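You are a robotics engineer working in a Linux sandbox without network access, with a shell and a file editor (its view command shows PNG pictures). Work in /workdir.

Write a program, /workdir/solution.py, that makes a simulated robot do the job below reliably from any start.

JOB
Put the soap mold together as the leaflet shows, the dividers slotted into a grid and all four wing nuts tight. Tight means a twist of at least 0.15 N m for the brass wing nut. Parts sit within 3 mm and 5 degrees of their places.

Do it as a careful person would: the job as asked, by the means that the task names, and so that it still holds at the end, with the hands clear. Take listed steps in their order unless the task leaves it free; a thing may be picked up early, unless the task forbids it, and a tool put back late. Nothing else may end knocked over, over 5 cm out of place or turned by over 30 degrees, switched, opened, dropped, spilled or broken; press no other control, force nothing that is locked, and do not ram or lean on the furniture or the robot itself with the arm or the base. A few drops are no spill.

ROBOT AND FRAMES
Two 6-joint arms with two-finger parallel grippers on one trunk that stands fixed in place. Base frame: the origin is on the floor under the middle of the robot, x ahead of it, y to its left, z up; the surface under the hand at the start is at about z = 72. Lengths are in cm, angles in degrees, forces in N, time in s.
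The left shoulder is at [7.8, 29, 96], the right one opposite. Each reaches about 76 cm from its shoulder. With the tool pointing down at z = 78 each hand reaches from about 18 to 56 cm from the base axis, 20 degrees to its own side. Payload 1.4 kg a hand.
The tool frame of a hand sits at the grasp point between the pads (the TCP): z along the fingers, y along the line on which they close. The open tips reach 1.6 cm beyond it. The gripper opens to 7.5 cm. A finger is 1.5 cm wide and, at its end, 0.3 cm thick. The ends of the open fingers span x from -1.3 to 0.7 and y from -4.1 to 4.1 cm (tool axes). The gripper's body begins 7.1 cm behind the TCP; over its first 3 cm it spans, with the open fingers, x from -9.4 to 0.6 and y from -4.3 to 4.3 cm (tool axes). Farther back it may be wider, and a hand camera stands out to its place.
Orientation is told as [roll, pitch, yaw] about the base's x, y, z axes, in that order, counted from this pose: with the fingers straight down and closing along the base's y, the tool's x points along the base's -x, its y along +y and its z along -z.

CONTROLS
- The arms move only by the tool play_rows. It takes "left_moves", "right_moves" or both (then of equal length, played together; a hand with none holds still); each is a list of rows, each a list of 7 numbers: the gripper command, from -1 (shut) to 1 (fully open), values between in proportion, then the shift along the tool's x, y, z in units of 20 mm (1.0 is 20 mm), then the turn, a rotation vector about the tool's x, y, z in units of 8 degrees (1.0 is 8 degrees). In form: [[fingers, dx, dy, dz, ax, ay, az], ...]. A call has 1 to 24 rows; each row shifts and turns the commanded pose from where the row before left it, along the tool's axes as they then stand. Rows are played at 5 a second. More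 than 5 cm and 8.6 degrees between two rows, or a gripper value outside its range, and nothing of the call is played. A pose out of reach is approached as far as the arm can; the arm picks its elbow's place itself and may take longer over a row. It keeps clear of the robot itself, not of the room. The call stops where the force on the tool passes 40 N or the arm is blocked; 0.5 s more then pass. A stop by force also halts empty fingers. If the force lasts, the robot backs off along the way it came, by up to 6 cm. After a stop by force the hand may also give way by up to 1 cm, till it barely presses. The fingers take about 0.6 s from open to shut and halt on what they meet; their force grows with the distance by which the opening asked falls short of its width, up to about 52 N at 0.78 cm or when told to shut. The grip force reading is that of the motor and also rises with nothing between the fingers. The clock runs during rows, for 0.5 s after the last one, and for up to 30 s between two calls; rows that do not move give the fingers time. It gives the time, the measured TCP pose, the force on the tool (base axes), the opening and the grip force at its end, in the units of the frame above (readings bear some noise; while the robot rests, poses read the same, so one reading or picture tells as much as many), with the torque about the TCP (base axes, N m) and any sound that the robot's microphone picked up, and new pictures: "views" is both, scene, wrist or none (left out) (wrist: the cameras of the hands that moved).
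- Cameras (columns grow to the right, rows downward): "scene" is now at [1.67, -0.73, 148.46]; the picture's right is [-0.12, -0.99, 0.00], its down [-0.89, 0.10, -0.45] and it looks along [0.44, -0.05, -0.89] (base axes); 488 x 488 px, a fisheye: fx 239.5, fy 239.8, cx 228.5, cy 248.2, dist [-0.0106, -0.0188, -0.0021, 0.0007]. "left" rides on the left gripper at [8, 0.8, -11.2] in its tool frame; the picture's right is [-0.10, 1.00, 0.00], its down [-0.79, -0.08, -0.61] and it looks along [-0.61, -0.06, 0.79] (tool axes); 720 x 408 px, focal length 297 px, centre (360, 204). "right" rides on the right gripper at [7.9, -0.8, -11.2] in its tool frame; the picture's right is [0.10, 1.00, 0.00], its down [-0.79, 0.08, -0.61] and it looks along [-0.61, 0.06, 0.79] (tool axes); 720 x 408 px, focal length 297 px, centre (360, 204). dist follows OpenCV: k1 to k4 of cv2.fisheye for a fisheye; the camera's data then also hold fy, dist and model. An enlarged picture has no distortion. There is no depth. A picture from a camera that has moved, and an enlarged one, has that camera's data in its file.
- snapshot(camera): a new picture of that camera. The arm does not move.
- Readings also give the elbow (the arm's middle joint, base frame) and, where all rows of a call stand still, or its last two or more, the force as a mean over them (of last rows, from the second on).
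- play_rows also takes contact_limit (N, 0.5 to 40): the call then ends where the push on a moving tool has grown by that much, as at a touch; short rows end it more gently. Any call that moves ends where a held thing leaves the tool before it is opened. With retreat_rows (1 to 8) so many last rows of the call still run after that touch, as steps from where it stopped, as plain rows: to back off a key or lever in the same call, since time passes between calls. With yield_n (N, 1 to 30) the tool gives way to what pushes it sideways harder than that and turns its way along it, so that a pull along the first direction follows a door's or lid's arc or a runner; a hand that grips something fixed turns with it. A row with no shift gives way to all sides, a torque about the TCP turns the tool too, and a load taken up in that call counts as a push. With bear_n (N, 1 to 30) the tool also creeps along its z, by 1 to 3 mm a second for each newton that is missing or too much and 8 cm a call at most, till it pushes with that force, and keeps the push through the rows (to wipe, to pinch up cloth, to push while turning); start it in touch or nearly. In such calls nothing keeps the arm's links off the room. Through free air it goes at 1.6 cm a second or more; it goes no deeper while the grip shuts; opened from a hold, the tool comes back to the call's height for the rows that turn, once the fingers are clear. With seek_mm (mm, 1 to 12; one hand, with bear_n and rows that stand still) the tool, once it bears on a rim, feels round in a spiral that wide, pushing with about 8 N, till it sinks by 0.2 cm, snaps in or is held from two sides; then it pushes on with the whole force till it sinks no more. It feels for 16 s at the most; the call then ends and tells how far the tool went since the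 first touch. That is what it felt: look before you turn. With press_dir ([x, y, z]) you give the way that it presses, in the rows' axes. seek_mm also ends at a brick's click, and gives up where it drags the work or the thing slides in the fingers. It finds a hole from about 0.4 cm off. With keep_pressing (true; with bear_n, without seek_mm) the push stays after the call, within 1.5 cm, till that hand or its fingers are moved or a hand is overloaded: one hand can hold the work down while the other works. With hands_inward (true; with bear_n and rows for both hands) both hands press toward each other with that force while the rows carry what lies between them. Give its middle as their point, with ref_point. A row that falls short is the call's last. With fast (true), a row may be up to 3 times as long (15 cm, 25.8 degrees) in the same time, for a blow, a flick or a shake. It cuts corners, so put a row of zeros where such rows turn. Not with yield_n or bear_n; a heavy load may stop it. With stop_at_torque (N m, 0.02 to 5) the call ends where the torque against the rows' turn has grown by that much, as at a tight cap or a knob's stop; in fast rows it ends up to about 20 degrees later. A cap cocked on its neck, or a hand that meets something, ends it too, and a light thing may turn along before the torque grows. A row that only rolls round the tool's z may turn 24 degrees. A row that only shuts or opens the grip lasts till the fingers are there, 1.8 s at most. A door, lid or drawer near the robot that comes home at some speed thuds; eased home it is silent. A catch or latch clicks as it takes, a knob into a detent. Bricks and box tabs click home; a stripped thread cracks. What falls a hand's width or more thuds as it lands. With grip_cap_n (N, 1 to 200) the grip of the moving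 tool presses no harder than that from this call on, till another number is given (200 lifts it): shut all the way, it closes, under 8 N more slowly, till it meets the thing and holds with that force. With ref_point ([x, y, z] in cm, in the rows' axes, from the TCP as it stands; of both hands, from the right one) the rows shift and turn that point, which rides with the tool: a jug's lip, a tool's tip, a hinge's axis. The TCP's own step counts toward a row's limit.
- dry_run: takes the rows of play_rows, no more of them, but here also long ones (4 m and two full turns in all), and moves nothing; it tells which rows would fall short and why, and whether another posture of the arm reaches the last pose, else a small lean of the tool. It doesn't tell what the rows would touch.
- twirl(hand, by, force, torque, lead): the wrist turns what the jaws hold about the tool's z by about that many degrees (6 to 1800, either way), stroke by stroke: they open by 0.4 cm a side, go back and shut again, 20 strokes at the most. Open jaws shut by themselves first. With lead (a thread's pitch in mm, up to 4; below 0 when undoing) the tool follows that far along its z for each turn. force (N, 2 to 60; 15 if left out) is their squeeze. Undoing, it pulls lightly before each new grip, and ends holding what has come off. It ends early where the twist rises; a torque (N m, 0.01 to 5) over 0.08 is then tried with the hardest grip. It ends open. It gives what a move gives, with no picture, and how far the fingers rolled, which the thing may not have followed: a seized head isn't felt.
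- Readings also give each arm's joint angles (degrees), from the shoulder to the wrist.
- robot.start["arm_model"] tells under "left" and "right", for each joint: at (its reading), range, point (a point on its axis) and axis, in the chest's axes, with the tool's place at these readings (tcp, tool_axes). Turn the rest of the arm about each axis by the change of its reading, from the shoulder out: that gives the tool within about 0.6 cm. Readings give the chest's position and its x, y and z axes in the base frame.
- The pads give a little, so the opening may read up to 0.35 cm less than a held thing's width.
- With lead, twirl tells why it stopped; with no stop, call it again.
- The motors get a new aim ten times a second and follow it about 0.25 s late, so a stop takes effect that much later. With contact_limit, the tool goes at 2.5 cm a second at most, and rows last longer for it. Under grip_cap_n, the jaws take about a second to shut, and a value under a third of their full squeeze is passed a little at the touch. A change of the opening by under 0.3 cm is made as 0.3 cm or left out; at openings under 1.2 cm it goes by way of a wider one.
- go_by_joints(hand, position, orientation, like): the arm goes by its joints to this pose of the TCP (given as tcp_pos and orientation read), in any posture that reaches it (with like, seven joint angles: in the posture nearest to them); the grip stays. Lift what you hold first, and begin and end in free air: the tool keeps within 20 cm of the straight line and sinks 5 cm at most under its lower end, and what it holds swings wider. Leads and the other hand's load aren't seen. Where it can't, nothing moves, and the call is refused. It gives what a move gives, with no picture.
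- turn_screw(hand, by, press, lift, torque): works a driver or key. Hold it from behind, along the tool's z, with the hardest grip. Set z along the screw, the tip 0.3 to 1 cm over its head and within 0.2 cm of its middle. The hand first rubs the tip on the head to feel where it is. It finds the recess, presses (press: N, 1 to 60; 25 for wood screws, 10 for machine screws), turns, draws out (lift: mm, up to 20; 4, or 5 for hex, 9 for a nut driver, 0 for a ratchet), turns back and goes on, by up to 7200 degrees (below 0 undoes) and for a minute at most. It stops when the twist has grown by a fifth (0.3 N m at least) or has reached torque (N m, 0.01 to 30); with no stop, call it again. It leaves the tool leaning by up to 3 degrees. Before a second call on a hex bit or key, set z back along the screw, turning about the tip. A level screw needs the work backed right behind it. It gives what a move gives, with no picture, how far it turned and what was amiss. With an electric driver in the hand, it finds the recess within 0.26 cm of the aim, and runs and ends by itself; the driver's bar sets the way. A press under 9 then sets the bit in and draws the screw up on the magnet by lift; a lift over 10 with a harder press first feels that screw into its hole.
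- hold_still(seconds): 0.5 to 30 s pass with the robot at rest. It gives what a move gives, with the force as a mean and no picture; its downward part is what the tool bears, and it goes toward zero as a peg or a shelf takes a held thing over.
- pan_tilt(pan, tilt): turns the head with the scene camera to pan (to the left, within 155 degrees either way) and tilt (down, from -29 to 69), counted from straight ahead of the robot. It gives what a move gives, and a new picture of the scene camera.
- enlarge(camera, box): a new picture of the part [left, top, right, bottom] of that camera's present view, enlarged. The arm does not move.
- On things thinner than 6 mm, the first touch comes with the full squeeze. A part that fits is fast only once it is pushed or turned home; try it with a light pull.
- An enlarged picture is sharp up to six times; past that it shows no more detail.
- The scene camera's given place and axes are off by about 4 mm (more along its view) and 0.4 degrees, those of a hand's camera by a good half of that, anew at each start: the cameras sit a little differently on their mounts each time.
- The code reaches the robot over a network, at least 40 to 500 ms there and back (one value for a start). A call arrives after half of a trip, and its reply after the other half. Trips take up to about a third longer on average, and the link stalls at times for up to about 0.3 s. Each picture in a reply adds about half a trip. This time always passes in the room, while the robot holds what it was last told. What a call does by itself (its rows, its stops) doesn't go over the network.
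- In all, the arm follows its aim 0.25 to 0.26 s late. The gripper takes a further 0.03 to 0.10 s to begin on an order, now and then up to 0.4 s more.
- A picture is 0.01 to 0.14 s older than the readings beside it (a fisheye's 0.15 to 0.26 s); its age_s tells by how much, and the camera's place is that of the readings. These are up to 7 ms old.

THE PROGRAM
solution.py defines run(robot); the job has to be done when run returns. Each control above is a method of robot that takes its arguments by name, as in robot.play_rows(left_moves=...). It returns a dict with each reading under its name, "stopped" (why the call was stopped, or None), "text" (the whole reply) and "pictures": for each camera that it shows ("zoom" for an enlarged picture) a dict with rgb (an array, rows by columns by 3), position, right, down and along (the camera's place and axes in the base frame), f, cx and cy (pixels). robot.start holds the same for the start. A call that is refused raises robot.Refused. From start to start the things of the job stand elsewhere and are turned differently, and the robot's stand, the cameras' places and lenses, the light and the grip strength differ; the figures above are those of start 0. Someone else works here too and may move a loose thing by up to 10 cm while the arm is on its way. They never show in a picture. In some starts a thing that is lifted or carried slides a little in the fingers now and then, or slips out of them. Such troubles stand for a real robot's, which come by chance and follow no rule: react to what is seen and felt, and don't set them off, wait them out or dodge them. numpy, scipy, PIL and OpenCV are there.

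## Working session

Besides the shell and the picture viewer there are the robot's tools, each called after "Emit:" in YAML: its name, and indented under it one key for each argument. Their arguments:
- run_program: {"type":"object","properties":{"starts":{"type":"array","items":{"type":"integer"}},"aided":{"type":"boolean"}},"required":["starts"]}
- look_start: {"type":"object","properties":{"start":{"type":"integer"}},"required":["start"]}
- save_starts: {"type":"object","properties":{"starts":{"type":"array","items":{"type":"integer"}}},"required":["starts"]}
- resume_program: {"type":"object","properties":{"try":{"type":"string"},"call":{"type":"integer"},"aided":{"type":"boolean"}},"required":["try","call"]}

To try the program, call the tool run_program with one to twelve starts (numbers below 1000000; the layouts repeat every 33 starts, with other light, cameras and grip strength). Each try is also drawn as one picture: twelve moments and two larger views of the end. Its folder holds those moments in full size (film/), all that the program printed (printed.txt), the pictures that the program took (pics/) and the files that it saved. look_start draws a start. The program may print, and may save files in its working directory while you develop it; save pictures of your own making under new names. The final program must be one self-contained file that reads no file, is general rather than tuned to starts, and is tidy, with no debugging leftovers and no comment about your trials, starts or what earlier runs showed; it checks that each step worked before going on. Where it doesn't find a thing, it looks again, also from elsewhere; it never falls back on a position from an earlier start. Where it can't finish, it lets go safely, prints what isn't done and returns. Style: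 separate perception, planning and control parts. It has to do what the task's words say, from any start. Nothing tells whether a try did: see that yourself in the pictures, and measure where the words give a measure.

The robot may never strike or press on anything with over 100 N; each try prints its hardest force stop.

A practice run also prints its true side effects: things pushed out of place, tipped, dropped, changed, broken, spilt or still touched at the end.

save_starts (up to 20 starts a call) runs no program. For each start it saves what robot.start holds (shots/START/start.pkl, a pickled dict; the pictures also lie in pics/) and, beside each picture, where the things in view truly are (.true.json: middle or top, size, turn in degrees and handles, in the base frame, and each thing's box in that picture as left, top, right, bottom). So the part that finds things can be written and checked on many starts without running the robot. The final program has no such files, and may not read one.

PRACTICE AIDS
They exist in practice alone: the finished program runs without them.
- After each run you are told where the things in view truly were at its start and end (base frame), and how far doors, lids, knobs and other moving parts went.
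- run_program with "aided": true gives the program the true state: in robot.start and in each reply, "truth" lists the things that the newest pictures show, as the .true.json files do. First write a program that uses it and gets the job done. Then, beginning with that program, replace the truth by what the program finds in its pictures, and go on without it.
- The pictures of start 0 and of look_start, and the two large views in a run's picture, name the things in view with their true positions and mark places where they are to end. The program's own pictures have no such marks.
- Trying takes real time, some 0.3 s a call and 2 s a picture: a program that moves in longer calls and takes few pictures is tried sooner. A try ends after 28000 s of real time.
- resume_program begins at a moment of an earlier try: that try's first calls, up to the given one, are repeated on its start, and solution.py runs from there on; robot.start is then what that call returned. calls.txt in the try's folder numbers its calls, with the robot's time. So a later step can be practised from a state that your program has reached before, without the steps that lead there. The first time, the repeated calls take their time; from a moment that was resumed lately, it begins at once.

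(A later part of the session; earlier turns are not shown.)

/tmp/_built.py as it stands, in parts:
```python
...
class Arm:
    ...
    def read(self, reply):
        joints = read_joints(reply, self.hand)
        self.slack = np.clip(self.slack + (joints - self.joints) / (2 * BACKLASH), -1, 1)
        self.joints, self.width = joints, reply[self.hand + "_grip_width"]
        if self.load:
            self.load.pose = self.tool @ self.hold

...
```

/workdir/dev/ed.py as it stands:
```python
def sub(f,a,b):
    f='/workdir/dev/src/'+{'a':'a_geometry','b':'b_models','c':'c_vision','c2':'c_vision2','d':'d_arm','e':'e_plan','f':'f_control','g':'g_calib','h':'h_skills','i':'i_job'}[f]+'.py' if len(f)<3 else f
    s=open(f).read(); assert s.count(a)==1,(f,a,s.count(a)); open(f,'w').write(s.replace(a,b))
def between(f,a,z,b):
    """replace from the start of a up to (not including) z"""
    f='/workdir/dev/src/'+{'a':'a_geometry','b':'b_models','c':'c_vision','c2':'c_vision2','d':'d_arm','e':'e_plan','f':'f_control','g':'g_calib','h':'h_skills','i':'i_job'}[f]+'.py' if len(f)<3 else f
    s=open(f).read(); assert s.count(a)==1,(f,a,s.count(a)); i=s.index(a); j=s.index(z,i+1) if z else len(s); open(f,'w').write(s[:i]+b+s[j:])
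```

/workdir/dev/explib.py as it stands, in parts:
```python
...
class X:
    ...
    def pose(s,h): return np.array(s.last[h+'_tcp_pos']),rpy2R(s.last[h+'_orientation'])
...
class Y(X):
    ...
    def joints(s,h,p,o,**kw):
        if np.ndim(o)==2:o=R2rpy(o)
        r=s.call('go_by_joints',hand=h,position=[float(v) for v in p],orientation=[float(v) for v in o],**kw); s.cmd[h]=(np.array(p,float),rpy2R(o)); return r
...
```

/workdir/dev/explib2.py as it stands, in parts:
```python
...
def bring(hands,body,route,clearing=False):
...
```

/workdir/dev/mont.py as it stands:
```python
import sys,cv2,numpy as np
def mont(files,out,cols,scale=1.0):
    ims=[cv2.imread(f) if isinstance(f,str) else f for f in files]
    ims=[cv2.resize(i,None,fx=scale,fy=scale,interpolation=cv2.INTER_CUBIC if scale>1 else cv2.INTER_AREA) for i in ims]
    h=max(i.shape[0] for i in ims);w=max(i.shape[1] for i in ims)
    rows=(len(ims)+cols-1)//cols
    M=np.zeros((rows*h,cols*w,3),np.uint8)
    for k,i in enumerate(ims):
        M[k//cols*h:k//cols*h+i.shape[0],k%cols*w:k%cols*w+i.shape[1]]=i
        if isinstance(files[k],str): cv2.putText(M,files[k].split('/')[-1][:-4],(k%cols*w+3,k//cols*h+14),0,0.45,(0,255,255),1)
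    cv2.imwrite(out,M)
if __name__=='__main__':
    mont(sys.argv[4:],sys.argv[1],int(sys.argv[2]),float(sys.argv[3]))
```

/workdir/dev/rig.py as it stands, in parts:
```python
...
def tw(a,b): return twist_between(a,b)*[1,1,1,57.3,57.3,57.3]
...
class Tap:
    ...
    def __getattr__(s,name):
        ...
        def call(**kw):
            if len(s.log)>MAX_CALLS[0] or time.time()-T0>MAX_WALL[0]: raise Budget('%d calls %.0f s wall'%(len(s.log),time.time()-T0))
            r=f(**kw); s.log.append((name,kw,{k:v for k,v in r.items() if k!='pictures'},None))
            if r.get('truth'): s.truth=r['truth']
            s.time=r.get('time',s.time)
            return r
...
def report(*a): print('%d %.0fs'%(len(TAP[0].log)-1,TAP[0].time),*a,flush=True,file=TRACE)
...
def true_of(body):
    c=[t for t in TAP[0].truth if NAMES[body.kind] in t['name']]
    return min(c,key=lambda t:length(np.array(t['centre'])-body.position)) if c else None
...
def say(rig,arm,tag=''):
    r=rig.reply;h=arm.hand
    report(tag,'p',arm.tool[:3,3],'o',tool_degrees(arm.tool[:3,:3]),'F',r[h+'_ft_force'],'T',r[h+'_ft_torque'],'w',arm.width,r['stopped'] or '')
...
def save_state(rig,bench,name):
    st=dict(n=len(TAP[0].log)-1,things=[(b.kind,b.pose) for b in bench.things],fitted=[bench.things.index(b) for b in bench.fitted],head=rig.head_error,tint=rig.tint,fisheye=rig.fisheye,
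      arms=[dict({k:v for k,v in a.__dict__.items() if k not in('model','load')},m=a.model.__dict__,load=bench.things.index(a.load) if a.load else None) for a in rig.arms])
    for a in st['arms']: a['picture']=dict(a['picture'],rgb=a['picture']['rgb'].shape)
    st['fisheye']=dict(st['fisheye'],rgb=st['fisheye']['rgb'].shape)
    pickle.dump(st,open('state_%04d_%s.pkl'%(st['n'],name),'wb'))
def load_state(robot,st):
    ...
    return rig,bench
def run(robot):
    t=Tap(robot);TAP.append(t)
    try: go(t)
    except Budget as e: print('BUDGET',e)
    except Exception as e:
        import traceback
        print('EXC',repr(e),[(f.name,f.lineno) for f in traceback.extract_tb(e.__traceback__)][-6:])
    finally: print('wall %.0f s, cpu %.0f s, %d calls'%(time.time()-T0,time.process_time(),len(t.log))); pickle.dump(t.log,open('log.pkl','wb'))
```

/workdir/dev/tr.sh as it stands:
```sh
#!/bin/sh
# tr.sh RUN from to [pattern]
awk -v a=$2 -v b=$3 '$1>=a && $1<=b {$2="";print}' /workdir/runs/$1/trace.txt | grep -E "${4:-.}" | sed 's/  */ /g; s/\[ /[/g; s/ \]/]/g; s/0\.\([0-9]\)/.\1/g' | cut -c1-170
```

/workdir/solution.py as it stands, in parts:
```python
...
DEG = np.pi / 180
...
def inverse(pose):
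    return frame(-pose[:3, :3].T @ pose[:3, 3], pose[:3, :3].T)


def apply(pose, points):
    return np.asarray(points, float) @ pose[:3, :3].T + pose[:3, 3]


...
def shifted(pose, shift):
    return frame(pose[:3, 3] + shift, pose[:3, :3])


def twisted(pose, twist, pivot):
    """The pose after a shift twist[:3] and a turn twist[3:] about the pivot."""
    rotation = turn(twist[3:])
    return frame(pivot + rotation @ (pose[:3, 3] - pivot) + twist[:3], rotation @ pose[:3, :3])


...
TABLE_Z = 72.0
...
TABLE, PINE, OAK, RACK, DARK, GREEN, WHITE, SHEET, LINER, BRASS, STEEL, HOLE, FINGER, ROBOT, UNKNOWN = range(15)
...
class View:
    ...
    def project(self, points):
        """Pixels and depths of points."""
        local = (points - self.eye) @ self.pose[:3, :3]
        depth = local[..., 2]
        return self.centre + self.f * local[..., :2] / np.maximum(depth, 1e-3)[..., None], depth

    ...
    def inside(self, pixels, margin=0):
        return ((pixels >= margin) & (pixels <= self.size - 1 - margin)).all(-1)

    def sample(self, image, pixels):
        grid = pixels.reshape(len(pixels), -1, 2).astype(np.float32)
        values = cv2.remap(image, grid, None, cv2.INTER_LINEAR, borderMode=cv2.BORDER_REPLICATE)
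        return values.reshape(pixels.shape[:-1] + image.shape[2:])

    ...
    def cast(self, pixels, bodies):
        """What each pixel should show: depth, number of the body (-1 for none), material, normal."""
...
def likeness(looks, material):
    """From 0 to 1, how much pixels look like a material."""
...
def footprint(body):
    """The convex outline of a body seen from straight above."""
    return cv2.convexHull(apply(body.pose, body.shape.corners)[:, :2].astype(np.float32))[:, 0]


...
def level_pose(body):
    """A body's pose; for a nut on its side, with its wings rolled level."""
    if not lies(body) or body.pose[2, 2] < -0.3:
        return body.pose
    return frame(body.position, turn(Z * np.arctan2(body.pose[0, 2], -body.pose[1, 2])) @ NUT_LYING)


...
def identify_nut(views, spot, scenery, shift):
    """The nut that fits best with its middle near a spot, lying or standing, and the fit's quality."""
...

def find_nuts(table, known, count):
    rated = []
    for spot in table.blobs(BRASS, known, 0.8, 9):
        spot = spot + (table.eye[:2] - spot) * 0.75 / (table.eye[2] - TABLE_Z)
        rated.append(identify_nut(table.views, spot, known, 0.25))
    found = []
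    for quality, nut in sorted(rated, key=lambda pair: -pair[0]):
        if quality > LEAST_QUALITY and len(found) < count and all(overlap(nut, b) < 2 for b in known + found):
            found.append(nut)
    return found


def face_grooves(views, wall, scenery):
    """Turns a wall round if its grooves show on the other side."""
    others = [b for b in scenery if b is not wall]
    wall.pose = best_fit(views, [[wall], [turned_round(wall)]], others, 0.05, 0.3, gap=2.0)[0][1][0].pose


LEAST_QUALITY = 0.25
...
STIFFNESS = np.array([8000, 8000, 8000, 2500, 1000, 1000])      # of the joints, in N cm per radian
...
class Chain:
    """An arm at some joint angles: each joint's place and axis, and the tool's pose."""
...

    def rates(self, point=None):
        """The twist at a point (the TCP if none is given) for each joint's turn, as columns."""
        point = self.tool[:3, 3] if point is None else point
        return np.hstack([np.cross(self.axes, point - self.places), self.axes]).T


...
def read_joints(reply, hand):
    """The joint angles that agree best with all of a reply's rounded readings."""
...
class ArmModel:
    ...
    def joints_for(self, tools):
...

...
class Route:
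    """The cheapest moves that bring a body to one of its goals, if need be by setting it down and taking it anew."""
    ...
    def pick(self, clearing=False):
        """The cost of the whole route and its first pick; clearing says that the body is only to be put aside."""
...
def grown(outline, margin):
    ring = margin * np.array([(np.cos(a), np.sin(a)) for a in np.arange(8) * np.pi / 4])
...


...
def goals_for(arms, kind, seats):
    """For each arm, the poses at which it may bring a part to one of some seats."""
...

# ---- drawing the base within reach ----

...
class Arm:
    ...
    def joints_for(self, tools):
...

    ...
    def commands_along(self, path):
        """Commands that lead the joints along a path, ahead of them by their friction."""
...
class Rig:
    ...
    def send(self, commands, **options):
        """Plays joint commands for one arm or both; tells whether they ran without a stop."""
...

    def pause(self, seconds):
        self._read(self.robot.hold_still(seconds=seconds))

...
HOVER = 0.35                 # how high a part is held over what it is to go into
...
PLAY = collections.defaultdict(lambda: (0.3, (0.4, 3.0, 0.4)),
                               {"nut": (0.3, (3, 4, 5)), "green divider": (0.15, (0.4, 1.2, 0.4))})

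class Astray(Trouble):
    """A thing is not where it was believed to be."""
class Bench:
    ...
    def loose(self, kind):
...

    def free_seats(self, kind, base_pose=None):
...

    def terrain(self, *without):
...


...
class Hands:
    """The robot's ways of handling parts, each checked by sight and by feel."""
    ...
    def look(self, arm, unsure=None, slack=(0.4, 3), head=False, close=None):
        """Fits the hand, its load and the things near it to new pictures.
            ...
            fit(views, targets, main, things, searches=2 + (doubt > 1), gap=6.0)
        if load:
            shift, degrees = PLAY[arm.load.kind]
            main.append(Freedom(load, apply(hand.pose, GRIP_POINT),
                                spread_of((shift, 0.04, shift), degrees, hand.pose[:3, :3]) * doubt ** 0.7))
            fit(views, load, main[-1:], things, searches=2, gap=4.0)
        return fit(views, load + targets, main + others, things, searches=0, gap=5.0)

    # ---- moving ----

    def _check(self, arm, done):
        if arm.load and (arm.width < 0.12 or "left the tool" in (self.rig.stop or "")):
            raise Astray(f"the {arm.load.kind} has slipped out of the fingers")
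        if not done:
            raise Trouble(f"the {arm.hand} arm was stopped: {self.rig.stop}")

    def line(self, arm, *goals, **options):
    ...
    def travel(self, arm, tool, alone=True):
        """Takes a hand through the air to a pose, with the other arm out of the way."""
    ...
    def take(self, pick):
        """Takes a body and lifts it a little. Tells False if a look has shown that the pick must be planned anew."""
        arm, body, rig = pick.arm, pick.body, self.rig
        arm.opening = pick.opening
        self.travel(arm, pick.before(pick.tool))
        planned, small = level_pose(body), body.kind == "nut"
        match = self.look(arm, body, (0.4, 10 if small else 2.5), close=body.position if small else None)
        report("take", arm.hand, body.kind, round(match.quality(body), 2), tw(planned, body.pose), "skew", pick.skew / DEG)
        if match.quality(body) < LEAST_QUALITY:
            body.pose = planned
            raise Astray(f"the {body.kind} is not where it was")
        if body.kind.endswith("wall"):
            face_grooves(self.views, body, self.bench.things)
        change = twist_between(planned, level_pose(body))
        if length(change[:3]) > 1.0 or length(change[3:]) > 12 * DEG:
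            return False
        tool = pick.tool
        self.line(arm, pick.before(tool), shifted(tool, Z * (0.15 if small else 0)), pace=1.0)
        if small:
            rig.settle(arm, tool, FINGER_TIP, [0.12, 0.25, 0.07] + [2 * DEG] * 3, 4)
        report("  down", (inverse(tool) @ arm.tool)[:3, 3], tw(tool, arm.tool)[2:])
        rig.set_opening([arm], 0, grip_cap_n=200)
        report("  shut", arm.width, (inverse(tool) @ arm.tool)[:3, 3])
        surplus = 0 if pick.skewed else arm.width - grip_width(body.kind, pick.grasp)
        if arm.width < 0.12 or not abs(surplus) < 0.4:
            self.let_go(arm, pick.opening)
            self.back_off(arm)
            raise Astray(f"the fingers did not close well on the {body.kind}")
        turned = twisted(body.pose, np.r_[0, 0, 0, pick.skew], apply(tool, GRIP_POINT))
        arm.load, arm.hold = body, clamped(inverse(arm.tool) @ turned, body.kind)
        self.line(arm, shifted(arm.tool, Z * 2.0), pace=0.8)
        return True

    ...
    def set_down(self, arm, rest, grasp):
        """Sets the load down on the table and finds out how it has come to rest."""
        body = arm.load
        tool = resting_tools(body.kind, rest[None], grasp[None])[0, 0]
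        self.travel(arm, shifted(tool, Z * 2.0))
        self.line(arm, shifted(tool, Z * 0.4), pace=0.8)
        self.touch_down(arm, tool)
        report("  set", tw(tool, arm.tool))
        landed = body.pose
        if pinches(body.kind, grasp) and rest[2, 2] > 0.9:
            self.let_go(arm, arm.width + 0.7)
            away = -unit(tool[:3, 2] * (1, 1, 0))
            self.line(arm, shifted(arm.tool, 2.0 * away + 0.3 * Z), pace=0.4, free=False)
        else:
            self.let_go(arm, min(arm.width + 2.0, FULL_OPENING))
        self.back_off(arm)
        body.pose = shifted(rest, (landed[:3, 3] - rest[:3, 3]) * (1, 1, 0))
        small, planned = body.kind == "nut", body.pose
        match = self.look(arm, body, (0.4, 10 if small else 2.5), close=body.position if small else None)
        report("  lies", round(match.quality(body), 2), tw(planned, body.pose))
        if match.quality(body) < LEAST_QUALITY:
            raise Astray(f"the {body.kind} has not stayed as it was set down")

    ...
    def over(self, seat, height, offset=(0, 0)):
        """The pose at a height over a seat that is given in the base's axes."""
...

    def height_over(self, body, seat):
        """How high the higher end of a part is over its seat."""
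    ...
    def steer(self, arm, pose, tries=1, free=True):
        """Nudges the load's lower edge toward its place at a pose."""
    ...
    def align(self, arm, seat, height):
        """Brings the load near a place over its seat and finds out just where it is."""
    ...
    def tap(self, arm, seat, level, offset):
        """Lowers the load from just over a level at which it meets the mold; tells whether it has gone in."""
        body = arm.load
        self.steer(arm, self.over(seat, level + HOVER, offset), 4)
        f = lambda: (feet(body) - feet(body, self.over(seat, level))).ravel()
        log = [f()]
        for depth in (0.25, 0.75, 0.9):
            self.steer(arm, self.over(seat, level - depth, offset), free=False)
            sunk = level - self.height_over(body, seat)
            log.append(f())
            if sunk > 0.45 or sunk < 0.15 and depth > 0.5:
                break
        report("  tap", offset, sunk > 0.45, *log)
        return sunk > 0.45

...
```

```bash
cd /workdir; for s in 0 11 7 3 10; do echo "== $s"; awk '/ tap /{t++} / home /{h++} / align /{a++} /FITTED/{printf "%s%s:a%d,t%d,h%d(%d) ",$4,$5,a,t,h,$1;t=h=a=0} /ASTRAY/{printf "ASTRAY "} END{print ""}' runs/030_start$s/trace.txt; done; sh dev/tr.sh 030_start11 415 430; sh dev/tr.sh 030_start3 324 340;  sh dev/tr.sh 030_start9 60 340; grep -n "stopped" runs/030_start0/calls.txt | head; head -3 runs/030_start0/calls.txt | cut -c1-200
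```

```text
== 0
ASTRAY longwall:a4,t10,h1(185) longwall:a1,t1,h1(216) shortwall:a1,t1,h1(252) shortwall:a3,t5,h1(320) whitedivider:a2,t1,h1(340) whitedivider:a2,t1,h1(360) greendivider:a2,t1,h1(379) greendivider:a2,t1,h1(399) greendivider:a2,t1,h1(416) greendivider:a2,t1,h1(436) bar([37.6,:a2,t1,h1(455) bar([38.6,:a2,t1,h1(477) 
== 11
longwall:a2,t1,h1(111) longwall:a5,t13,h1(209) shortwall:a3,t6,h1(266) shortwall:a3,t6,h1(341) whitedivider:a2,t1,h1(361) whitedivider:a2,t1,h1(379) greendivider:a2,t1,h1(400) greendivider:a2,t1,h1(420) 
== 7
ASTRAY ASTRAY longwall:a1,t1,h1(181) longwall:a1,t1,h1(198) shortwall:a1,t1,h1(216) shortwall:a2,t1,h1(250) whitedivider:a2,t1,h1(270) whitedivider:a2,t3,h1(302) greendivider:a2,t1,h1(324) greendivider:a2,t1,h1(343) greendivider:a2,t1,h1(363) greendivider:a2,t1,h1(384) bar([39.9,:a2,t1,h1(404) bar([40.7,:a2,t1,h1(422) 
== 3
ASTRAY ASTRAY longwall:a2,t1,h1(158) longwall:a1,t1,h1(192) shortwall:a2,t1,h1(214) shortwall:a2,t1,h1(249) whitedivider:a1,t1,h1(267) whitedivider:a2,t1,h1(285) greendivider:a2,t1,h1(307) greendivider:a2,t1,h1(326) 
== 10
longwall:a1,t1,h1(101) longwall:a2,t2,h1(128) shortwall:a1,t2,h1(155) shortwall:a1,t1,h1(187) whitedivider:a2,t1,h1(204) whitedivider:a2,t1,h1(224) greendivider:a2,t1,h1(244) greendivider:a2,t1,h1(261) greendivider:a2,t1,h1(281) greendivider:a2,t1,h1(298) bar([35.1,:a2,t2,h1(328) bar([35.7,:a2,t1,h1(349) 
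417 tap [0. 0.] True [-.09 -.03 .31 -.09 -.07 .27] [0. .06 .03 0. .05 -.02] [.05 .01 -.56 .05 .07 -.63]
418 home 0 [.01 .09 .03 .01 .07 .06] [-.7, -1.3, 4.1] err [-.12 .11 -.06] t1
420 FITTED green divider ([38.6, -5.9, 76.6], 2.0, 0)
422 take right green divider .48 [.02 0. 0. 0. 0. -.13] skew [0. 0. 0.]
423 down [.07 .03 .01] [-.02 .13 .1 -.1]
424 shut .33 [.09 .02 .01]
324 home 0 [-.11 .11 .07 -.11 .14 .01] [4.4, 3.4, 3.8] err [-.03 .03 -.06] t1
326 FITTED green divider ([37.6, 4.2, 76.6], -1.0, 0)
328 take right green divider .47 [.08 .2 0. 0. 0. -.24] skew [0. 0. 0.]
329 down [-.2 .16 -.19] [.19 .13 -.3 .07]
330 shut .3 [-.13 .18 -.11]
62 lost [('nut', .55)]
62 found nut [41.03 1.12 73.13]
65 take left nut .27 [.02 -.04 0. -0. 0. 3.71] skew [0. 0. 0.]
68 down [.13 -.03 -.04] [.02 -.18 -.18 -.21]
69 shut .0 [0. .12 -.2]
71 ASTRAY the fingers did not close well on the nut
75 lost [('nut', .49)]
75 found nut [41.42 9.73 73.13]
78 take left nut .19 [.01 -.32 0. -0. -0. 1.08] skew [0. 0. 0.]
78 ASTRAY the nut is not where it was
82 lost [('nut', .65)]
82 found nut [41.41 9.74 73.13]
85 take left nut .18 [.06 -.35 0. 0. 0. 1.02] skew [0. 0. 0.]
85 ASTRAY the nut is not where it was
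89 lost [('nut', .65)]
89 found nut [41.42 9.75 73.13]
92 take left nut .15 [.02 .06 0. -0. -0. 1.59] skew [0. 0. 0.]
92 ASTRAY the nut is not where it was
96 lost [('nut', .65)]
96 found nut [41.43 9.77 73.13]
99 take left nut .16 [-.02 -.28 0. -0. 0. 11.83] skew [0. 0. 0.]
99 ASTRAY the nut is not where it was
103 lost [('nut', .66)]
103 found nut [41.41 9.75 73.13]
106 take left nut .17 [.01 -.33 0. 0. -0. 7.88] skew [0. 0. 0.]
106 ASTRAY the nut is not where it was
110 lost [('nut', .64)]
110 found nut [41.42 9.74 73.13]
1 4.1 s play_rows
2 5.3 s pan_tilt
3 5.6 s enlarge
```

```bash
cd /workdir; sh dev/tr.sh 030_start9 0 62; ls runs/030_start9 | grep look | tr '\n' ' '; sh dev/tr.sh 030_start11 125 209 'tap|align'
```

```text
17 take left nut .37 [-.04 -.02 0. 4.35 .16 -.37] skew [0. 0. 0.]
22 down [-.12 .06 .05] [-.05 -.4 -.74 -.17]
23 shut .92 [-.12 .09 .05]
26 held .51 .92 [.23 .27 -.04 -1.09 -.48 .13] ([3.4, 6.5, 74.7], 131.0, 90)
29 touch .6 -.15 [-1.3, .7, 4.0]
29 set [.14 -.15 -.15 -.18 .07 .08]
34 lies .43 [-.05 -.2 0. 0. 0. 2.01]
34 true ([29.0, 25.5, 73.0], -178.0, 0)
38 take right nut .59 [-.03 -.01 -0. -.06 -.22 .27] skew [0. 0. 0.]
42 down [-.01 -.13 .01] [-.02 -.39 -.2 -.44]
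43 shut .92 [-.04 -.09 0.]
46 held .54 .92 [-.07 0. .06 2.92 -.7 .74] ([26.4, -7.1, 74.7], 179.0, 89)
49 touch .6 -.05 [-3.1, 2.0, 2.6]
49 set [-.12 .03 -.05 .47 1.01 -.12]
54 lies .57 [-.07 -.55 0. 0. 0. 3.95]
54 true ([29.5, -4.4, 73.0], 165.0, 0)
58 take left nut .23 [.02 .14 0. 0. 0. 15.09] skew [0. 0. 0.]
58 ASTRAY the nut is not where it was
62 lost [('nut', .55)]
62 found nut [41.03 1.12 73.13]
look_0017_0.jpg look_0017_1.jpg look_0026_0.jpg look_0026_1.jpg look_0034_0.jpg look_0034_1.jpg look_0038_0.jpg look_0038_1.jpg look_0046_0.jpg look_0046_1.jpg look_0054_0.jpg look_0054_1.jpg look_0058_0.jpg look_0058_1.jpg look_0065_0.jpg look_0065_1.jpg look_0078_0.jpg look_0078_1.jpg look_0085_0.jpg look_0085_1.jpg look_0092_0.jpg look_0092_1.jpg look_0099_0.jpg look_0099_1.jpg look_0106_0.jpg look_0106_1.jpg 128 tap [0. 0.] False [-.21 .1 .25 -.17 .1 .16] [.24 -.15 .01 .28 -.14 .17] [.23 -.18 -.03 .24 -.18 .08]
132 tap [-0. 0.] False [.01 .03 .41 -.02 .03 .38] [.28 -.11 .07 .26 -.11 .13] [.25 -.12 -.06 .22 -.12 -.07]
137 tap [.01 -.08] False [-0. -.11 .37 .03 -.11 .41] [.03 -.15 -.02 .08 -.15 -0.] [.08 -.19 -.09 .11 -.19 -.03]
144 tap [.05 .06] False [.07 .07 .42 .14 .08 .17] [.37 -.15 .19 .28 -.16 .13] [.44 -.23 -.04 .35 -.23 -.03]
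147 align .76 .75 [.13 -.04 .18 .12 -.04 .14] [-.04 .13 .04] err [-.1 .1 .06] t0 -32.0
153 tap [-0. -0.] False [.06 -.09 .26 .04 -.09 .17] [.1 -.13 .13 .09 -.13 .11] [.2 -.19 -.02 .16 -.19 .11]
160 tap [.08 -.05] False [.16 -.13 .54 .13 -.13 .53] [.12 -.12 .21 .11 -.13 .17] [.22 -.2 .13 .19 -.2 .11]
167 tap [-.03 .1] False [.12 -.05 .53 .1 -.05 .49] [.17 -.06 .2 .14 -.06 .04] [.22 -.14 .18 .18 -.14 -.02]
174 tap [-.05 -.09] False [-.09 -.09 .33 -.12 -.09 .18] [.22 -.28 .19 .18 -.28 .21] [.25 -.3 .13 .21 -.3 .08]
177 align .77 .75 [.08 -.05 -.32 .15 -.05 -.16] [-.04 .12 -.42] err [-.1 .12 -.04] t0 -31.0
180 tap [.11 .04] False [.12 .04 .39 .04 .04 .47] [.35 -.17 .21 .44 -.17 .41] [.47 -.25 -.08 .47 -.25 .08]
185 tap [-.11 .05] False [-.14 .03 .29 -.08 .03 .26] [.21 -.1 .08 .05 -.11 .12] [.16 -.14 -.03 .08 -.15 .02]
192 tap [.06 -.14] False [.07 -.27 .14 0. -.27 .34] [.19 -.24 -.06 .13 -.24 .03] [.28 -.33 -.09 .22 -.33 -.01]
198 tap [.04 .14] False [.03 .13 .45 .06 .13 .36] [.15 .01 .06 .16 .01 -.01] [.32 -.1 .02 .22 -.1 -.05]
201 align .77 .75 [-.19 .16 -.25 -.22 .16 -.39] [-.05 .13 -.45] err [-.07 .1 -.01] t1 -32.0
206 tap [-.13 -.08] True [-.14 0. .23 -.25 -0. .21] [-.22 -.02 -.56 -.28 -.02 -.56]
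```

```bash
cd /workdir; python3 dev/mont.py /tmp/m.png 2 0.9 runs/030_start9/look_0058_0.jpg runs/030_start9/look_0058_1.jpg runs/030_start9/look_0085_0.jpg runs/030_start9/look_0085_1.jpg runs/030_start11/look_0177_0.jpg runs/030_start11/look_0177_1.jpg
```

```text
(no output)
```

View /tmp/m.png

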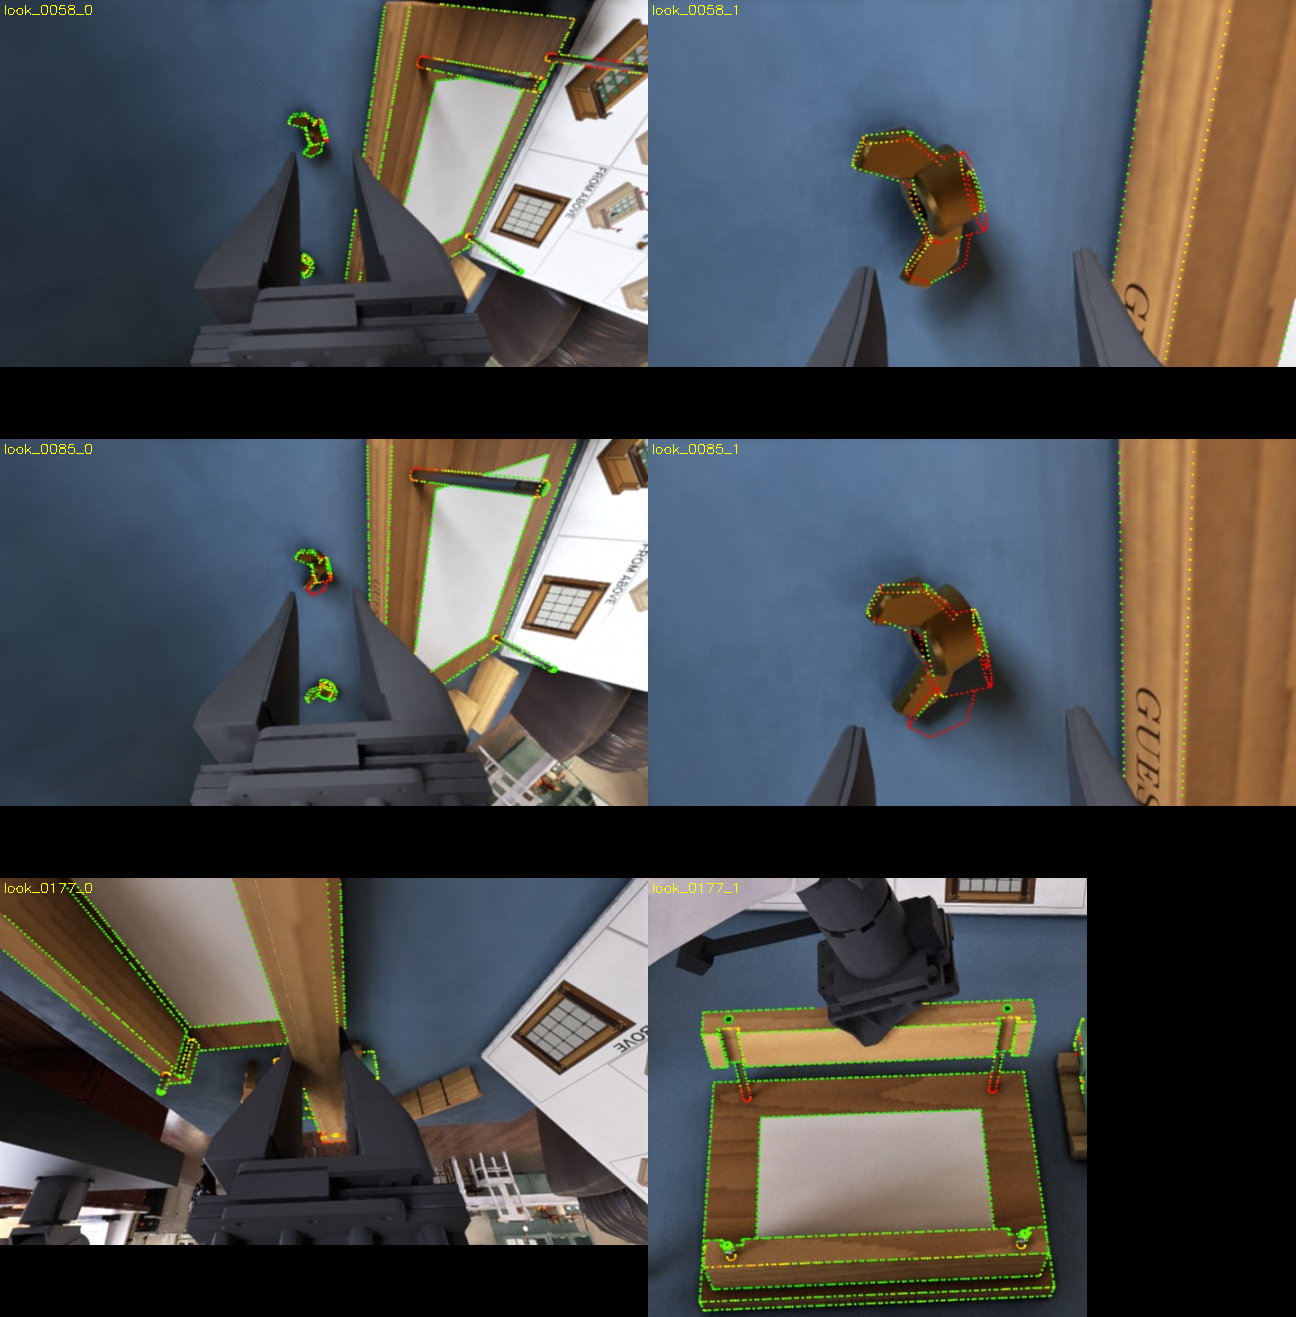

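```bash
cd /workdir; sh dev/tr.sh 030_start0 100 185 'tap|align|home';  sh dev/tr.sh 030_start0 260 320 'tap|align|home'; sh dev/tr.sh 030_start11 210 341 'tap|align|home'; grep -v "play_rows$\|snapshot$\|enlarge$" runs/030_start0/calls.txt | head -20
```

```text
114 align .72 .71 [-.08 .36 .68 .07 .36 .07] [.08 .05 -.35] err [-.01 .02 -.02] t2 -3.0
117 align .71 .72 [-.05 .02 -.08 -.02 .02 -.41] [.09 .05 -.37] err [-.02 0. -.04] t1 -3.0
120 tap [0. 0.] False [-.03 -.03 .4 -.02 -.03 .14] [.11 -.17 .2 .09 -.16 .02] [.1 -.18 .19 .08 -.18 .01]
126 tap [-0. 0.] False [-0. -.04 .5 -.02 -.04 .33] [.13 -.19 .15 .07 -.18 .07] [.08 -.19 .02 .02 -.19 -.1]
130 tap [.01 -.08] False [.03 -.15 .39 .01 -.15 .42] [.42 -.45 .21 .38 -.45 .35] [.4 -.45 -.11 .34 -.44 .07]
137 tap [.05 .06] False [.12 .03 .56 .13 .04 .23] [.21 -.09 .32 .19 -.09 .04] [.46 -.39 .2 .37 -.38 -0.]
140 align .7 .7 [.16 -.27 0. .1 -.27 -.01] [.14 .06 -.24] err [-.07 .04 0.] t0 -3.0
146 tap [-0. -0.] False [.23 -.23 .68 .2 -.23 .46] [.23 -.19 .2 .21 -.19 -.01] [.35 -.28 .08 .29 -.28 -.07]
152 tap [.08 -.05] False [.08 -.05 .39 .04 -.05 .32] [.44 -.31 .22 .34 -.31 .19] [.51 -.38 .06 .43 -.38 .09]
159 tap [-.03 .1] False [-.14 .1 .57 -.18 .11 .26] [.19 -.12 .14 .15 -.12 -.06] [.47 -.31 -.01 .43 -.31 -.02]
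165 tap [-.05 -.09] False [-.06 -.08 .36 -.03 -.08 .3] [.43 -.44 .3 .44 -.44 .5] [.21 -.32 .03 .19 -.32 .03]
168 align .68 .7 [.29 -.23 .24 .2 -.23 .47] [.13 .07 -.48] err [-.07 .01 -.04] t1 -3.0
174 tap [.11 .04] False [.17 -.01 .32 .12 -0. .18] [.39 -.19 .18 .32 -.19 .08] [.49 -.32 .1 .42 -.32 .13]
182 tap [-.11 .05] True [.02 0. .55 0. 0. .53] [-.05 -.02 -.03 -.1 -.01 -.17] [.05 -.04 -.42 -.01 -.04 -.47] [-.03 .02 -.97 -.1 .03 -1.16]
183 home 0 [-.05 -.05 .16 -.1 -.05 .07] [.7, .7, 1.3] err [-.13 -.05 .02] t1
278 align .68 .73 [-.03 -.25 .72 -.02 -.1 .86] [-.04 -.12 -.44] err [-.04 .01 -.06] t1 -1.0
281 align .65 .72 [-.13 -.08 -.03 -.13 -.11 .03] [-.04 -.1 -.36] err [-.01 0. -.05] t1 -9.0
287 tap [0. 0.] False [.04 -.01 .35 .04 0. .46] [.14 -.06 -.26 .14 -.06 -.18] [.08 -.02 -.35 .08 -.02 -.35] [.1 -.04 -.35 .1 -.05 -.37]
295 tap [-0. 0.] False [.06 -.05 .6 .06 -.03 .54] [.12 -.06 .04 .12 -.05 -.09] [.28 -.14 -.17 .28 -.13 -.17] [.26 -.15 -.17 .26 -.13 -.19]
299 tap [.01 -.08] False [.03 -.03 .29 .03 -.07 .29] [.18 -.18 -.14 .18 -.17 -.1] [.21 -.16 -.18 .21 -.14 -.15] [.23 -.15 -.2 .23 -.13 -.18]
307 tap [.05 .06] False [.1 .03 .51 .1 .05 .48] [.15 -.01 -.04 .15 .01 -.12] [.29 -.06 -.3 .29 -.04 -.23] [.28 -.05 -.3 .28 -.03 -.25]
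310 align .67 .71 [.18 .03 .07 .18 .06 .2] [-.04 -.12 -.93] err [-.02 -.03 -.02] t1 -1.0
317 tap [-0. -0.] True [.04 -.07 .36 .04 -.11 .32] [.08 .03 -.19 .08 .03 -.28] [.12 -.04 -.2 .12 -.03 -.29] [.03 .03 -.66 .03 .05 -.86]
318 home 0 [.12 -.15 .05 .12 -.15 -.01] [2.6, .0, 3.8] err [.06 -.02 .02] t1
219 align .73 .79 [.28 .04 .61 .27 .08 .7] [-.1 -.12 -.38] err [-.04 .05 0.] t0 -9.0
222 align .74 .79 [-.12 -.22 -.37 -.13 -.18 -.26] [-.1 -.13 -.46] err [-.04 .02 -.06] t1 -7.0
229 tap [0. 0.] False [-.05 -.03 .2 -.05 .01 .25] [.29 .12 -.1 .29 .14 -.16] [.11 .02 -.4 .11 .01 -.33] [.1 .02 -.44 .1 .03 -.34]
234 tap [-0. 0.] False [.05 -.02 .34 .05 .01 .32] [.01 -.07 -.2 .01 -.04 -.11] [.03 -.05 -.45 .03 -.03 -.35] [.01 -.05 -.51 .01 -.02 -.39]
241 tap [.01 -.08] False [.02 -.14 .34 .02 -.1 .4] [.17 0. -.1 .17 .02 -.05] [.34 .06 -.25 .34 .09 -.3] [.33 .07 -.25 .33 .09 -.29]
247 tap [.05 .06] False [.03 .03 .47 .03 .06 .52] [.19 .07 -.22 .19 .12 -.15] [.38 .14 -.29 .38 .19 -.3] [.37 .16 -.29 .37 .16 -.29]
250 align .75 .77 [.24 -.1 .12 .24 -.09 -.05] [-.09 -.13 -.05] err [-.03 0. -.02] t1 -7.0
257 tap [-0. -0.] False [.06 .03 .32 .07 -.07 .33] [.23 -.01 -.11 .23 .04 -.13] [.26 .02 -.16 .25 .12 -.16] [.31 .06 -.17 .31 .12 -.17]
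263 tap [.08 -.05] True [.14 -.06 .22 .14 -.07 .22] [.13 -.11 -.25 .13 -.05 -.18] [.08 -.08 -.34 .08 -.06 -.23] [-.03 -.11 -.71 -.02 -.11 -.51]
264 home 0 [.05 -.05 .04 .05 -.02 .12] [1.5, -.2, 2.3] err [.03 -.04 -.02] t0
290 align .7 .75 [.01 .04 .76 .01 .02 .74] [-.06 .13 .23] err [-.04 .03 -.1] t0 1.0
293 align .7 .76 [-.07 .07 -.09 -.07 .04 -.12] [-.06 .11 .37] err [-.11 -.04 -.06] t0 2.0
300 tap [0. 0.] False [-.02 0. .25 -.02 .07 .2] [.05 .06 -.19 .05 .08 -.27] [.11 .01 -.23 .11 .01 -.29] [.09 -0. -.27 .09 -.01 -.33]
305 tap [-0. 0.] False [-.02 0. .54 -.03 .04 .52] [.22 -.11 .07 .22 -.06 .1] [.18 -.07 -.27 .17 -.03 -.3] [.14 -.06 -.29 .14 -.02 -.32]
313 tap [.01 -.08] False [.04 -.1 .3 .05 -.12 .28] [.05 -.07 -.08 .05 -.1 -.16] [.06 -.08 -.28 .06 -.11 -.38] [.03 -.08 -.31 .03 -.1 -.48]
321 tap [.05 .06] False [.09 .06 .39 .09 .06 .39] [.24 0. -.18 .24 -.01 -.18] [.22 -0. -.23 .22 .02 -.23] [.23 -.01 -.24 .23 .01 -.24]
324 align .69 .74 [.27 -.08 .07 .27 -.09 .2] [-.07 .13 .17] err [-.01 .03 -.02] t1 2.0
331 tap [-0. -0.] False [.02 -.14 .38 .02 -.12 .34] [.23 -.12 -.16 .23 -.09 -.17] [.08 -.08 -.29 .08 -.05 -.4] [.04 -.04 -.3 .03 -.01 -.48]
338 tap [.08 -.05] True [.1 .01 .37 .1 0. .36] [.27 -.13 -.11 .27 -.13 -.11] [0. -.01 -.57 -0. -.02 -.78]
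339 home 0 [.07 -.05 .05 .07 -.09 0.] [-.4, .1, 3.2] err [-.08 .04 .03] t0
2 5.3 s pan_tilt
91 188.1 s hold_still
221 371.6 s hold_still
226 378.3 s hold_still
258 436.4 s hold_still
458 733.5 s hold_still
```

```bash
cd /workdir/dev; cat > p.py <<'EOF'
from ed import *
sub('d','''    def rates(self, point=None):''','''    def bend(self, force):
        """By how much the joints are to be led beyond where they stand, for the tool to push with a force."""
        return force @ self.rates()[:3] / STIFFNESS

    def rates(self, point=None):''')
sub('f','''    def pause(self''','''    def press(self, arm, newtons):
        """Bears straight down from where the arm stands."""
        bend = Chain(arm.joints, arm.side).bend(-Z * newtons)
        arm.drive = np.sign(bend) * (np.abs(bend) > 0.7 * arm.lag)
        return self.send({arm: [arm.joints + share * bend + arm.drive * arm.lag for share in (0.5, 1)]})

    def pause(self''')
between('h','        for depth in (0.25, 0.75, 0.9):','        report("  tap"','''        self.steer(arm, self.over(seat, level - 0.1, offset), free=False)
        log.append(f())
        for newtons, least in ((1.5, 0.15), (2.5, 0.3), (3.0, 0.45)):
            self._check(arm, self.rig.press(arm, newtons))
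            sunk = level - self.height_over(body, seat)
            log.append(f())
            if not least < sunk < 0.55:
                break
''')
sub('h','report("  tap", offset, sunk > 0.45, *log)\n        return sunk > 0.45','report("  tap", offset, sunk > 0.55, *log)\n        return sunk > 0.55')
sub('h','"nut": (0.3, (3, 4, 5))','"nut": (0.25, (2, 3, 5))')
sub('h','''        planned, small = level_pose(body), body.kind == "nut"
        match = self.look(arm, body, (0.4, 10 if small else 2.5), close=body.position if small else None)
        report("take", arm.hand, body.kind, round(match.quality(body), 2), tw(planned, body.pose), "skew", pick.skew / DEG)
        if match.quality(body) < LEAST_QUALITY:
            body.pose = planned
            raise Astray(f"the {body.kind} is not where it was")
        if body.kind.endswith("wall"):
            face_grooves(self.views, body, self.bench.things)
''','''        planned, small = level_pose(body), body.kind == "nut"
        self.inspect(arm, body)
        report("take", arm.hand, body.kind, tw(planned, body.pose), "skew", pick.skew / DEG)
''')
between('h','''        small, planned = body.kind == "nut", body.pose''','    # ---- drawing','''        planned = body.pose
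        self.inspect(arm, body)
        report("  lies", tw(planned, body.pose))

''')
sub('h','''    # ---- moving ----''','''    def inspect(self, arm, body):
        """Finds out just how a body near the hand rests on the table."""
        believed, small = body.pose, body.kind == "nut"
        quality = self.look(arm, body, (0.4, 10 if small else 2.5), close=body.position if small else None).quality(body)
        report("  inspect", round(quality, 2))
        if small and quality < 0.4:
            others = [other for other in self.bench.things if other is not body]
            spot = brass_near(self.views, apply(believed, 0.85 * Z), others)
            rival, nut = identify_nut(self.views, spot, others, 0.3)
            report("  identify", round(rival, 2), nut.pose[2, 2].round(2), nut.position - believed[:3, 3])
            if rival > quality:
                quality, body.pose = rival, nut.pose
        if quality < LEAST_QUALITY:
            body.pose = believed
            raise Astray(f"the {body.kind} is not where it was")
        if body.kind.endswith("wall"):
            face_grooves(self.views, body, self.bench.things)

    # ---- moving ----''')
sub('c2','''def find_nuts(''','''def brass_near(views, point, scenery):
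    """The middle of the unexplained brass that a hand's views show round a point on the table."""
    spot = point[:2]
    for view, radius in ((views[0], 4.0), (views[0], 2.4)):
        grid = np.array(list(itertools.product(np.arange(-radius, radius, 0.15), repeat=2)))
        spots = spot + grid[np.linalg.norm(grid, axis=1) < radius]
        pixels = view.project(np.column_stack([spots, np.full(len(spots), TABLE_Z + 0.75)]))[0]
        weights = likeness(view.sample(view.looks, pixels[:, None])[:, 0], BRASS) * view.inside(pixels) \\
            * (view.cast(pixels, scenery + view.blockers)[1] < 0)
        if weights.sum() > 15:
            spot = weights @ spots / weights.sum()
    return spot


def find_nuts(''')
sub('h','''        if arm.width < 0.12 or not abs(surplus) < 0.4:''','''        if arm.width < 0.12 or not -0.4 < surplus < (0.05 if small else 0.4):''')
EOF
python3 p.py; cat > mk.sh <<'EOF'
#!/bin/sh
# usage: mk.sh eN [state.pkl ...]
cd /workdir; E=$1; shift; cat dev/src/*.py dev/rig.py > solution.py
python3 -c "
import base64,sys,pickle,zlib
print('import base64,zlib\nSTATES=pickle.loads(zlib.decompress(base64.b64decode(%r)))'%base64.b64encode(zlib.compress(pickle.dumps([pickle.load(open(f,'rb')) for f in sys.argv[1:]]))))" "$@" >> solution.py
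cat dev/explib2.py dev/$E.py >> solution.py; python3 -m py_compile solution.py
EOF
cat >> rig.py <<'EOF'
def resume(robot):
    st=min(STATES,key=lambda s:sum(np.abs(a['joints']-read_joints(robot.start,a['hand'])).sum() for a in s['arms']))
    return load_state(robot,st)
EOF
cat > e20.py <<'EOF'
def nt(b):
    t=true_of(b);return t and (t['centre'],t['yaw'],t.get('tilt'))
def stroke(hands,arm,axis,angle,newtons,drop=0,**o):
    tool=arm.tool;n=int(abs(angle)/(7.5*DEG))+1
    poses=np.array([twisted(tool,np.r_[0,0,-drop*s,Z*angle*s],axis) for s in np.linspace(0,1,n+1)[1:]])
    path=list(arm.joints_for(poses));cmds=arm.commands_along(path)
    cmds=[c+Chain(q,arm.side).bend(-Z*newtons) for c,q in zip(cmds,path)]
    done=hands.rig.send({arm:cmds},**o)
    say(hands.rig,arm,'stroke %.0f miss %s'%(angle/DEG,tw(poses[-1],arm.tool)));return done
def go(robot):
    MAX_CALLS[0]=150;MAX_WALL[0]=400
    rig,bench=resume(robot);hands=Hands(rig,bench);arms=rig.arms;kind='nut'
    route=lambda b:Route(arms,b,goals_for(arms,kind,bench.free_seats(kind)),bench.terrain(b),None,[grown(footprint(bench.base),3)])
    b=min(bench.loose(kind),key=lambda b:route(b).pick()[0])
    arm,goal=bring(hands,b,lambda:route(b));base=bench.base
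    seat,level=inverse(base.pose)@goal,1.05;hands.grasp=inverse(arm.hold)
    hands.travel(arm,shifted(goal@inverse(arm.hold),Z*(level+1.3)))
    hands.align(arm,seat,level+HOVER+.1)
    hands.steer(arm,hands.over(seat,level+HOVER),4)
    save_state(rig,bench,'hover')
    f=lambda:report('   nut',(b.position-hands.over(seat,level)[:3,3]),'true',nt(b),'stud',hands.over(seat,level)[:3,3],'j6 %.0f'%(arm.joints[5]/DEG))
    f();hands.align(arm,seat,level+HOVER)
    hands.steer(arm,hands.over(seat,level-.1),free=False);f()
    rig.press(arm,2);f();say(rig,arm)
    for i in range(4):
        stroke(hands,arm,hands.over(seat,0)[:3,3],-48*DEG,2);f()
    hands.look(arm,close=b.position);f()
    rig.press(arm,-1.5);f();say(rig,arm)
    hands.look(arm,close=b.position);f()
    save_state(rig,bench,'pulled')
EOF
cd ..; sh dev/mk.sh e20 runs/030_start7/state_0422* runs/030_start0/state_0477* runs/030_start10/state_0349*
```

```text
(no output)
```

Emit:
resume_program:
  try: "030_start7"
  call: 422
  aided: true

```text
start 7: the program ran to its end; ended at 741 s after 0 calls; force stops 0; side effects: none; picture: runs/031_start7/film.png
truly, at the start (base frame, cm): long mold wall middle [54.3, 12.9, 74.5], turned 6.0 degrees; short mold wall middle [61.0, -35.8, 74.5], turned -109.0 degrees; dark clamp bar middle [47.4, -53.3, 72.6], turned 32.0 degrees; long mold wall middle [55.2, 18.6, 74.5], turned 3.0 degrees; short mold wall middle [70.3, -32.6, 74.5], turned -93.0 degrees; dark clamp bar middle [64.8, 43.5, 72.6], turned -142.0 degrees; long white divider middle [54.5, 29.9, 75.0], turned 2.0 degrees; long white divider middle [54.7, 25.7, 75.0], turned 2.0 degrees; short green divider middle [44.5, -28.3, 75.0], turned 3.0 degrees; short green divider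 middle [44.7, -32.5, 75.0], turned 3.0 degrees; short green divider middle [44.9, -36.7, 75.0], turned 3.0 degrees; short green divider middle [45.1, -40.9, 75.0], turned 3.0 degrees; brass wing nut middle [32.4, 5.6, 72.7], turned 128.0 degrees; brass wing nut middle [36.9, -1.7, 72.7], turned -93.0 degrees; brass wing nut middle [39.3, 4.5, 72.7], turned 54.0 degrees; brass wing nut middle [44.0, 5.9, 72.7], turned 102.0 degrees
truly, at the end (base frame, cm): long mold wall middle [31.9, 0.1, 76.9], turned 88.0 degrees; short mold wall middle [39.9, -11.5, 76.9], turned 178.0 degrees; dark clamp bar middle [39.9, -11.5, 80.0], turned -2.0 degrees; long mold wall middle [48.6, -0.5, 76.9], turned -92.0 degrees; short mold wall middle [40.7, 11.1, 76.9], turned -2.0 degrees; dark clamp bar middle [40.7, 11.1, 80.0], turned 178.0 degrees; long white divider middle [42.8, -0.2, 76.6], turned -92.0 degrees; long white divider middle [37.9, 0.0, 76.6], turned -92.0 degrees; short green divider middle [40.6, 6.4, 76.6], turned -2.0 degrees; short green divider middle [40.4, 2.1, 76.6], turned -2.0 degrees; short green divider middle [40.1, -6.6, 76.6], turned -2.0 degrees; brass wing nut middle [39.1, -22.1, 73.0], turned 18.0 degrees; brass wing nut middle [30.0, -22.2, 73.0], turned -19.0 degrees; brass wing nut middle [53.2, 41.2, 73.0], turned 64.0 degrees; brass wing nut middle [24.5, -46.0, 73.0], turned -80.0 degrees; soap mold base middle [40.2, -0.3, 76.8], turned -92.0 degrees
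BUDGET 1 calls 615 s wall
wall 615 s, cpu 1 s, 1 calls
```

```bash
cd /workdir; python3 - <<'EOF'
s=open('dev/rig.py').read()
s=s.replace("def run(robot):\n    t=Tap(robot)","def run(robot):\n    global T0\n    robot.start.get('time');T0=time.time()\n    t=Tap(robot)")
s=s.replace("            if len(s.log)>MAX_CALLS","            if len(s.log)==2: globals()['T0']=time.time()\n            if len(s.log)>1 and len(s.log)>MAX_CALLS").replace("or time.time()-T0>MAX_WALL[0]:","or len(s.log)>1 and time.time()-T0>MAX_WALL[0]:")
open('dev/rig.py','w').write(s)
EOF
sh dev/mk.sh e20 runs/030_start7/state_0422* runs/030_start0/state_0477* runs/030_start10/state_0349*
```

```text
(no output)
```

Emit:
resume_program:
  try: "030_start7"
  call: 422
  aided: true

```text
start 7: the program ran to its end; ended at 776 s after 28 calls; force stops 0; side effects: soap nut4 is still touched; picture: runs/032_start7/film.png
truly, at the start (base frame, cm): long mold wall middle [54.3, 12.9, 74.5], turned 6.0 degrees; short mold wall middle [61.0, -35.8, 74.5], turned -109.0 degrees; dark clamp bar middle [47.4, -53.3, 72.6], turned 32.0 degrees; long mold wall middle [55.2, 18.6, 74.5], turned 3.0 degrees; short mold wall middle [70.3, -32.6, 74.5], turned -93.0 degrees; dark clamp bar middle [64.8, 43.5, 72.6], turned -142.0 degrees; long white divider middle [54.5, 29.9, 75.0], turned 2.0 degrees; long white divider middle [54.7, 25.7, 75.0], turned 2.0 degrees; short green divider middle [44.5, -28.3, 75.0], turned 3.0 degrees; short green divider middle [44.7, -32.5, 75.0], turned 3.0 degrees; short green divider middle [44.9, -36.7, 75.0], turned 3.0 degrees; short green divider middle [45.1, -40.9, 75.0], turned 3.0 degrees; brass wing nut middle [32.4, 5.6, 72.7],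 turned 128.0 degrees; brass wing nut middle [36.9, -1.7, 72.7], turned -93.0 degrees; brass wing nut middle [39.3, 4.5, 72.7], turned 54.0 degrees; brass wing nut middle [44.0, 5.9, 72.7], turned 102.0 degrees
truly, at the end (base frame, cm): long mold wall middle [31.9, 0.1, 76.9], turned 88.0 degrees; short mold wall middle [39.9, -11.5, 76.9], turned 178.0 degrees; dark clamp bar middle [39.9, -11.5, 80.0], turned -2.0 degrees; long mold wall middle [48.6, -0.5, 76.9], turned -92.0 degrees; dark clamp bar middle [40.7, 11.1, 80.0], turned 178.0 degrees; long white divider middle [42.8, -0.2, 76.6], turned -92.0 degrees; long white divider middle [37.9, 0.0, 76.6], turned -92.0 degrees; short green divider middle [40.6, 6.4, 76.6], turned -2.0 degrees; short green divider middle [40.4, 2.1, 76.6], turned -2.0 degrees; short green divider middle [40.3, -2.2, 76.6], turned -2.0 degrees; short green divider middle [40.1, -6.6, 76.6], turned -2.0 degrees; brass wing nut middle [39.1, -22.1, 73.0], turned 18.0 degrees; brass wing nut middle [30.0, -22.2, 73.0], turned -19.0 degrees; brass wing nut middle [53.2, 41.2, 73.0], turned 64.0 degrees; brass wing nut middle [30.8, -11.3, 82.6], turned -86.0 degrees; soap mold base middle [40.2, -0.3, 76.8], turned -92.0 degrees
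wall 46 s, cpu 5 s, 29 calls
```

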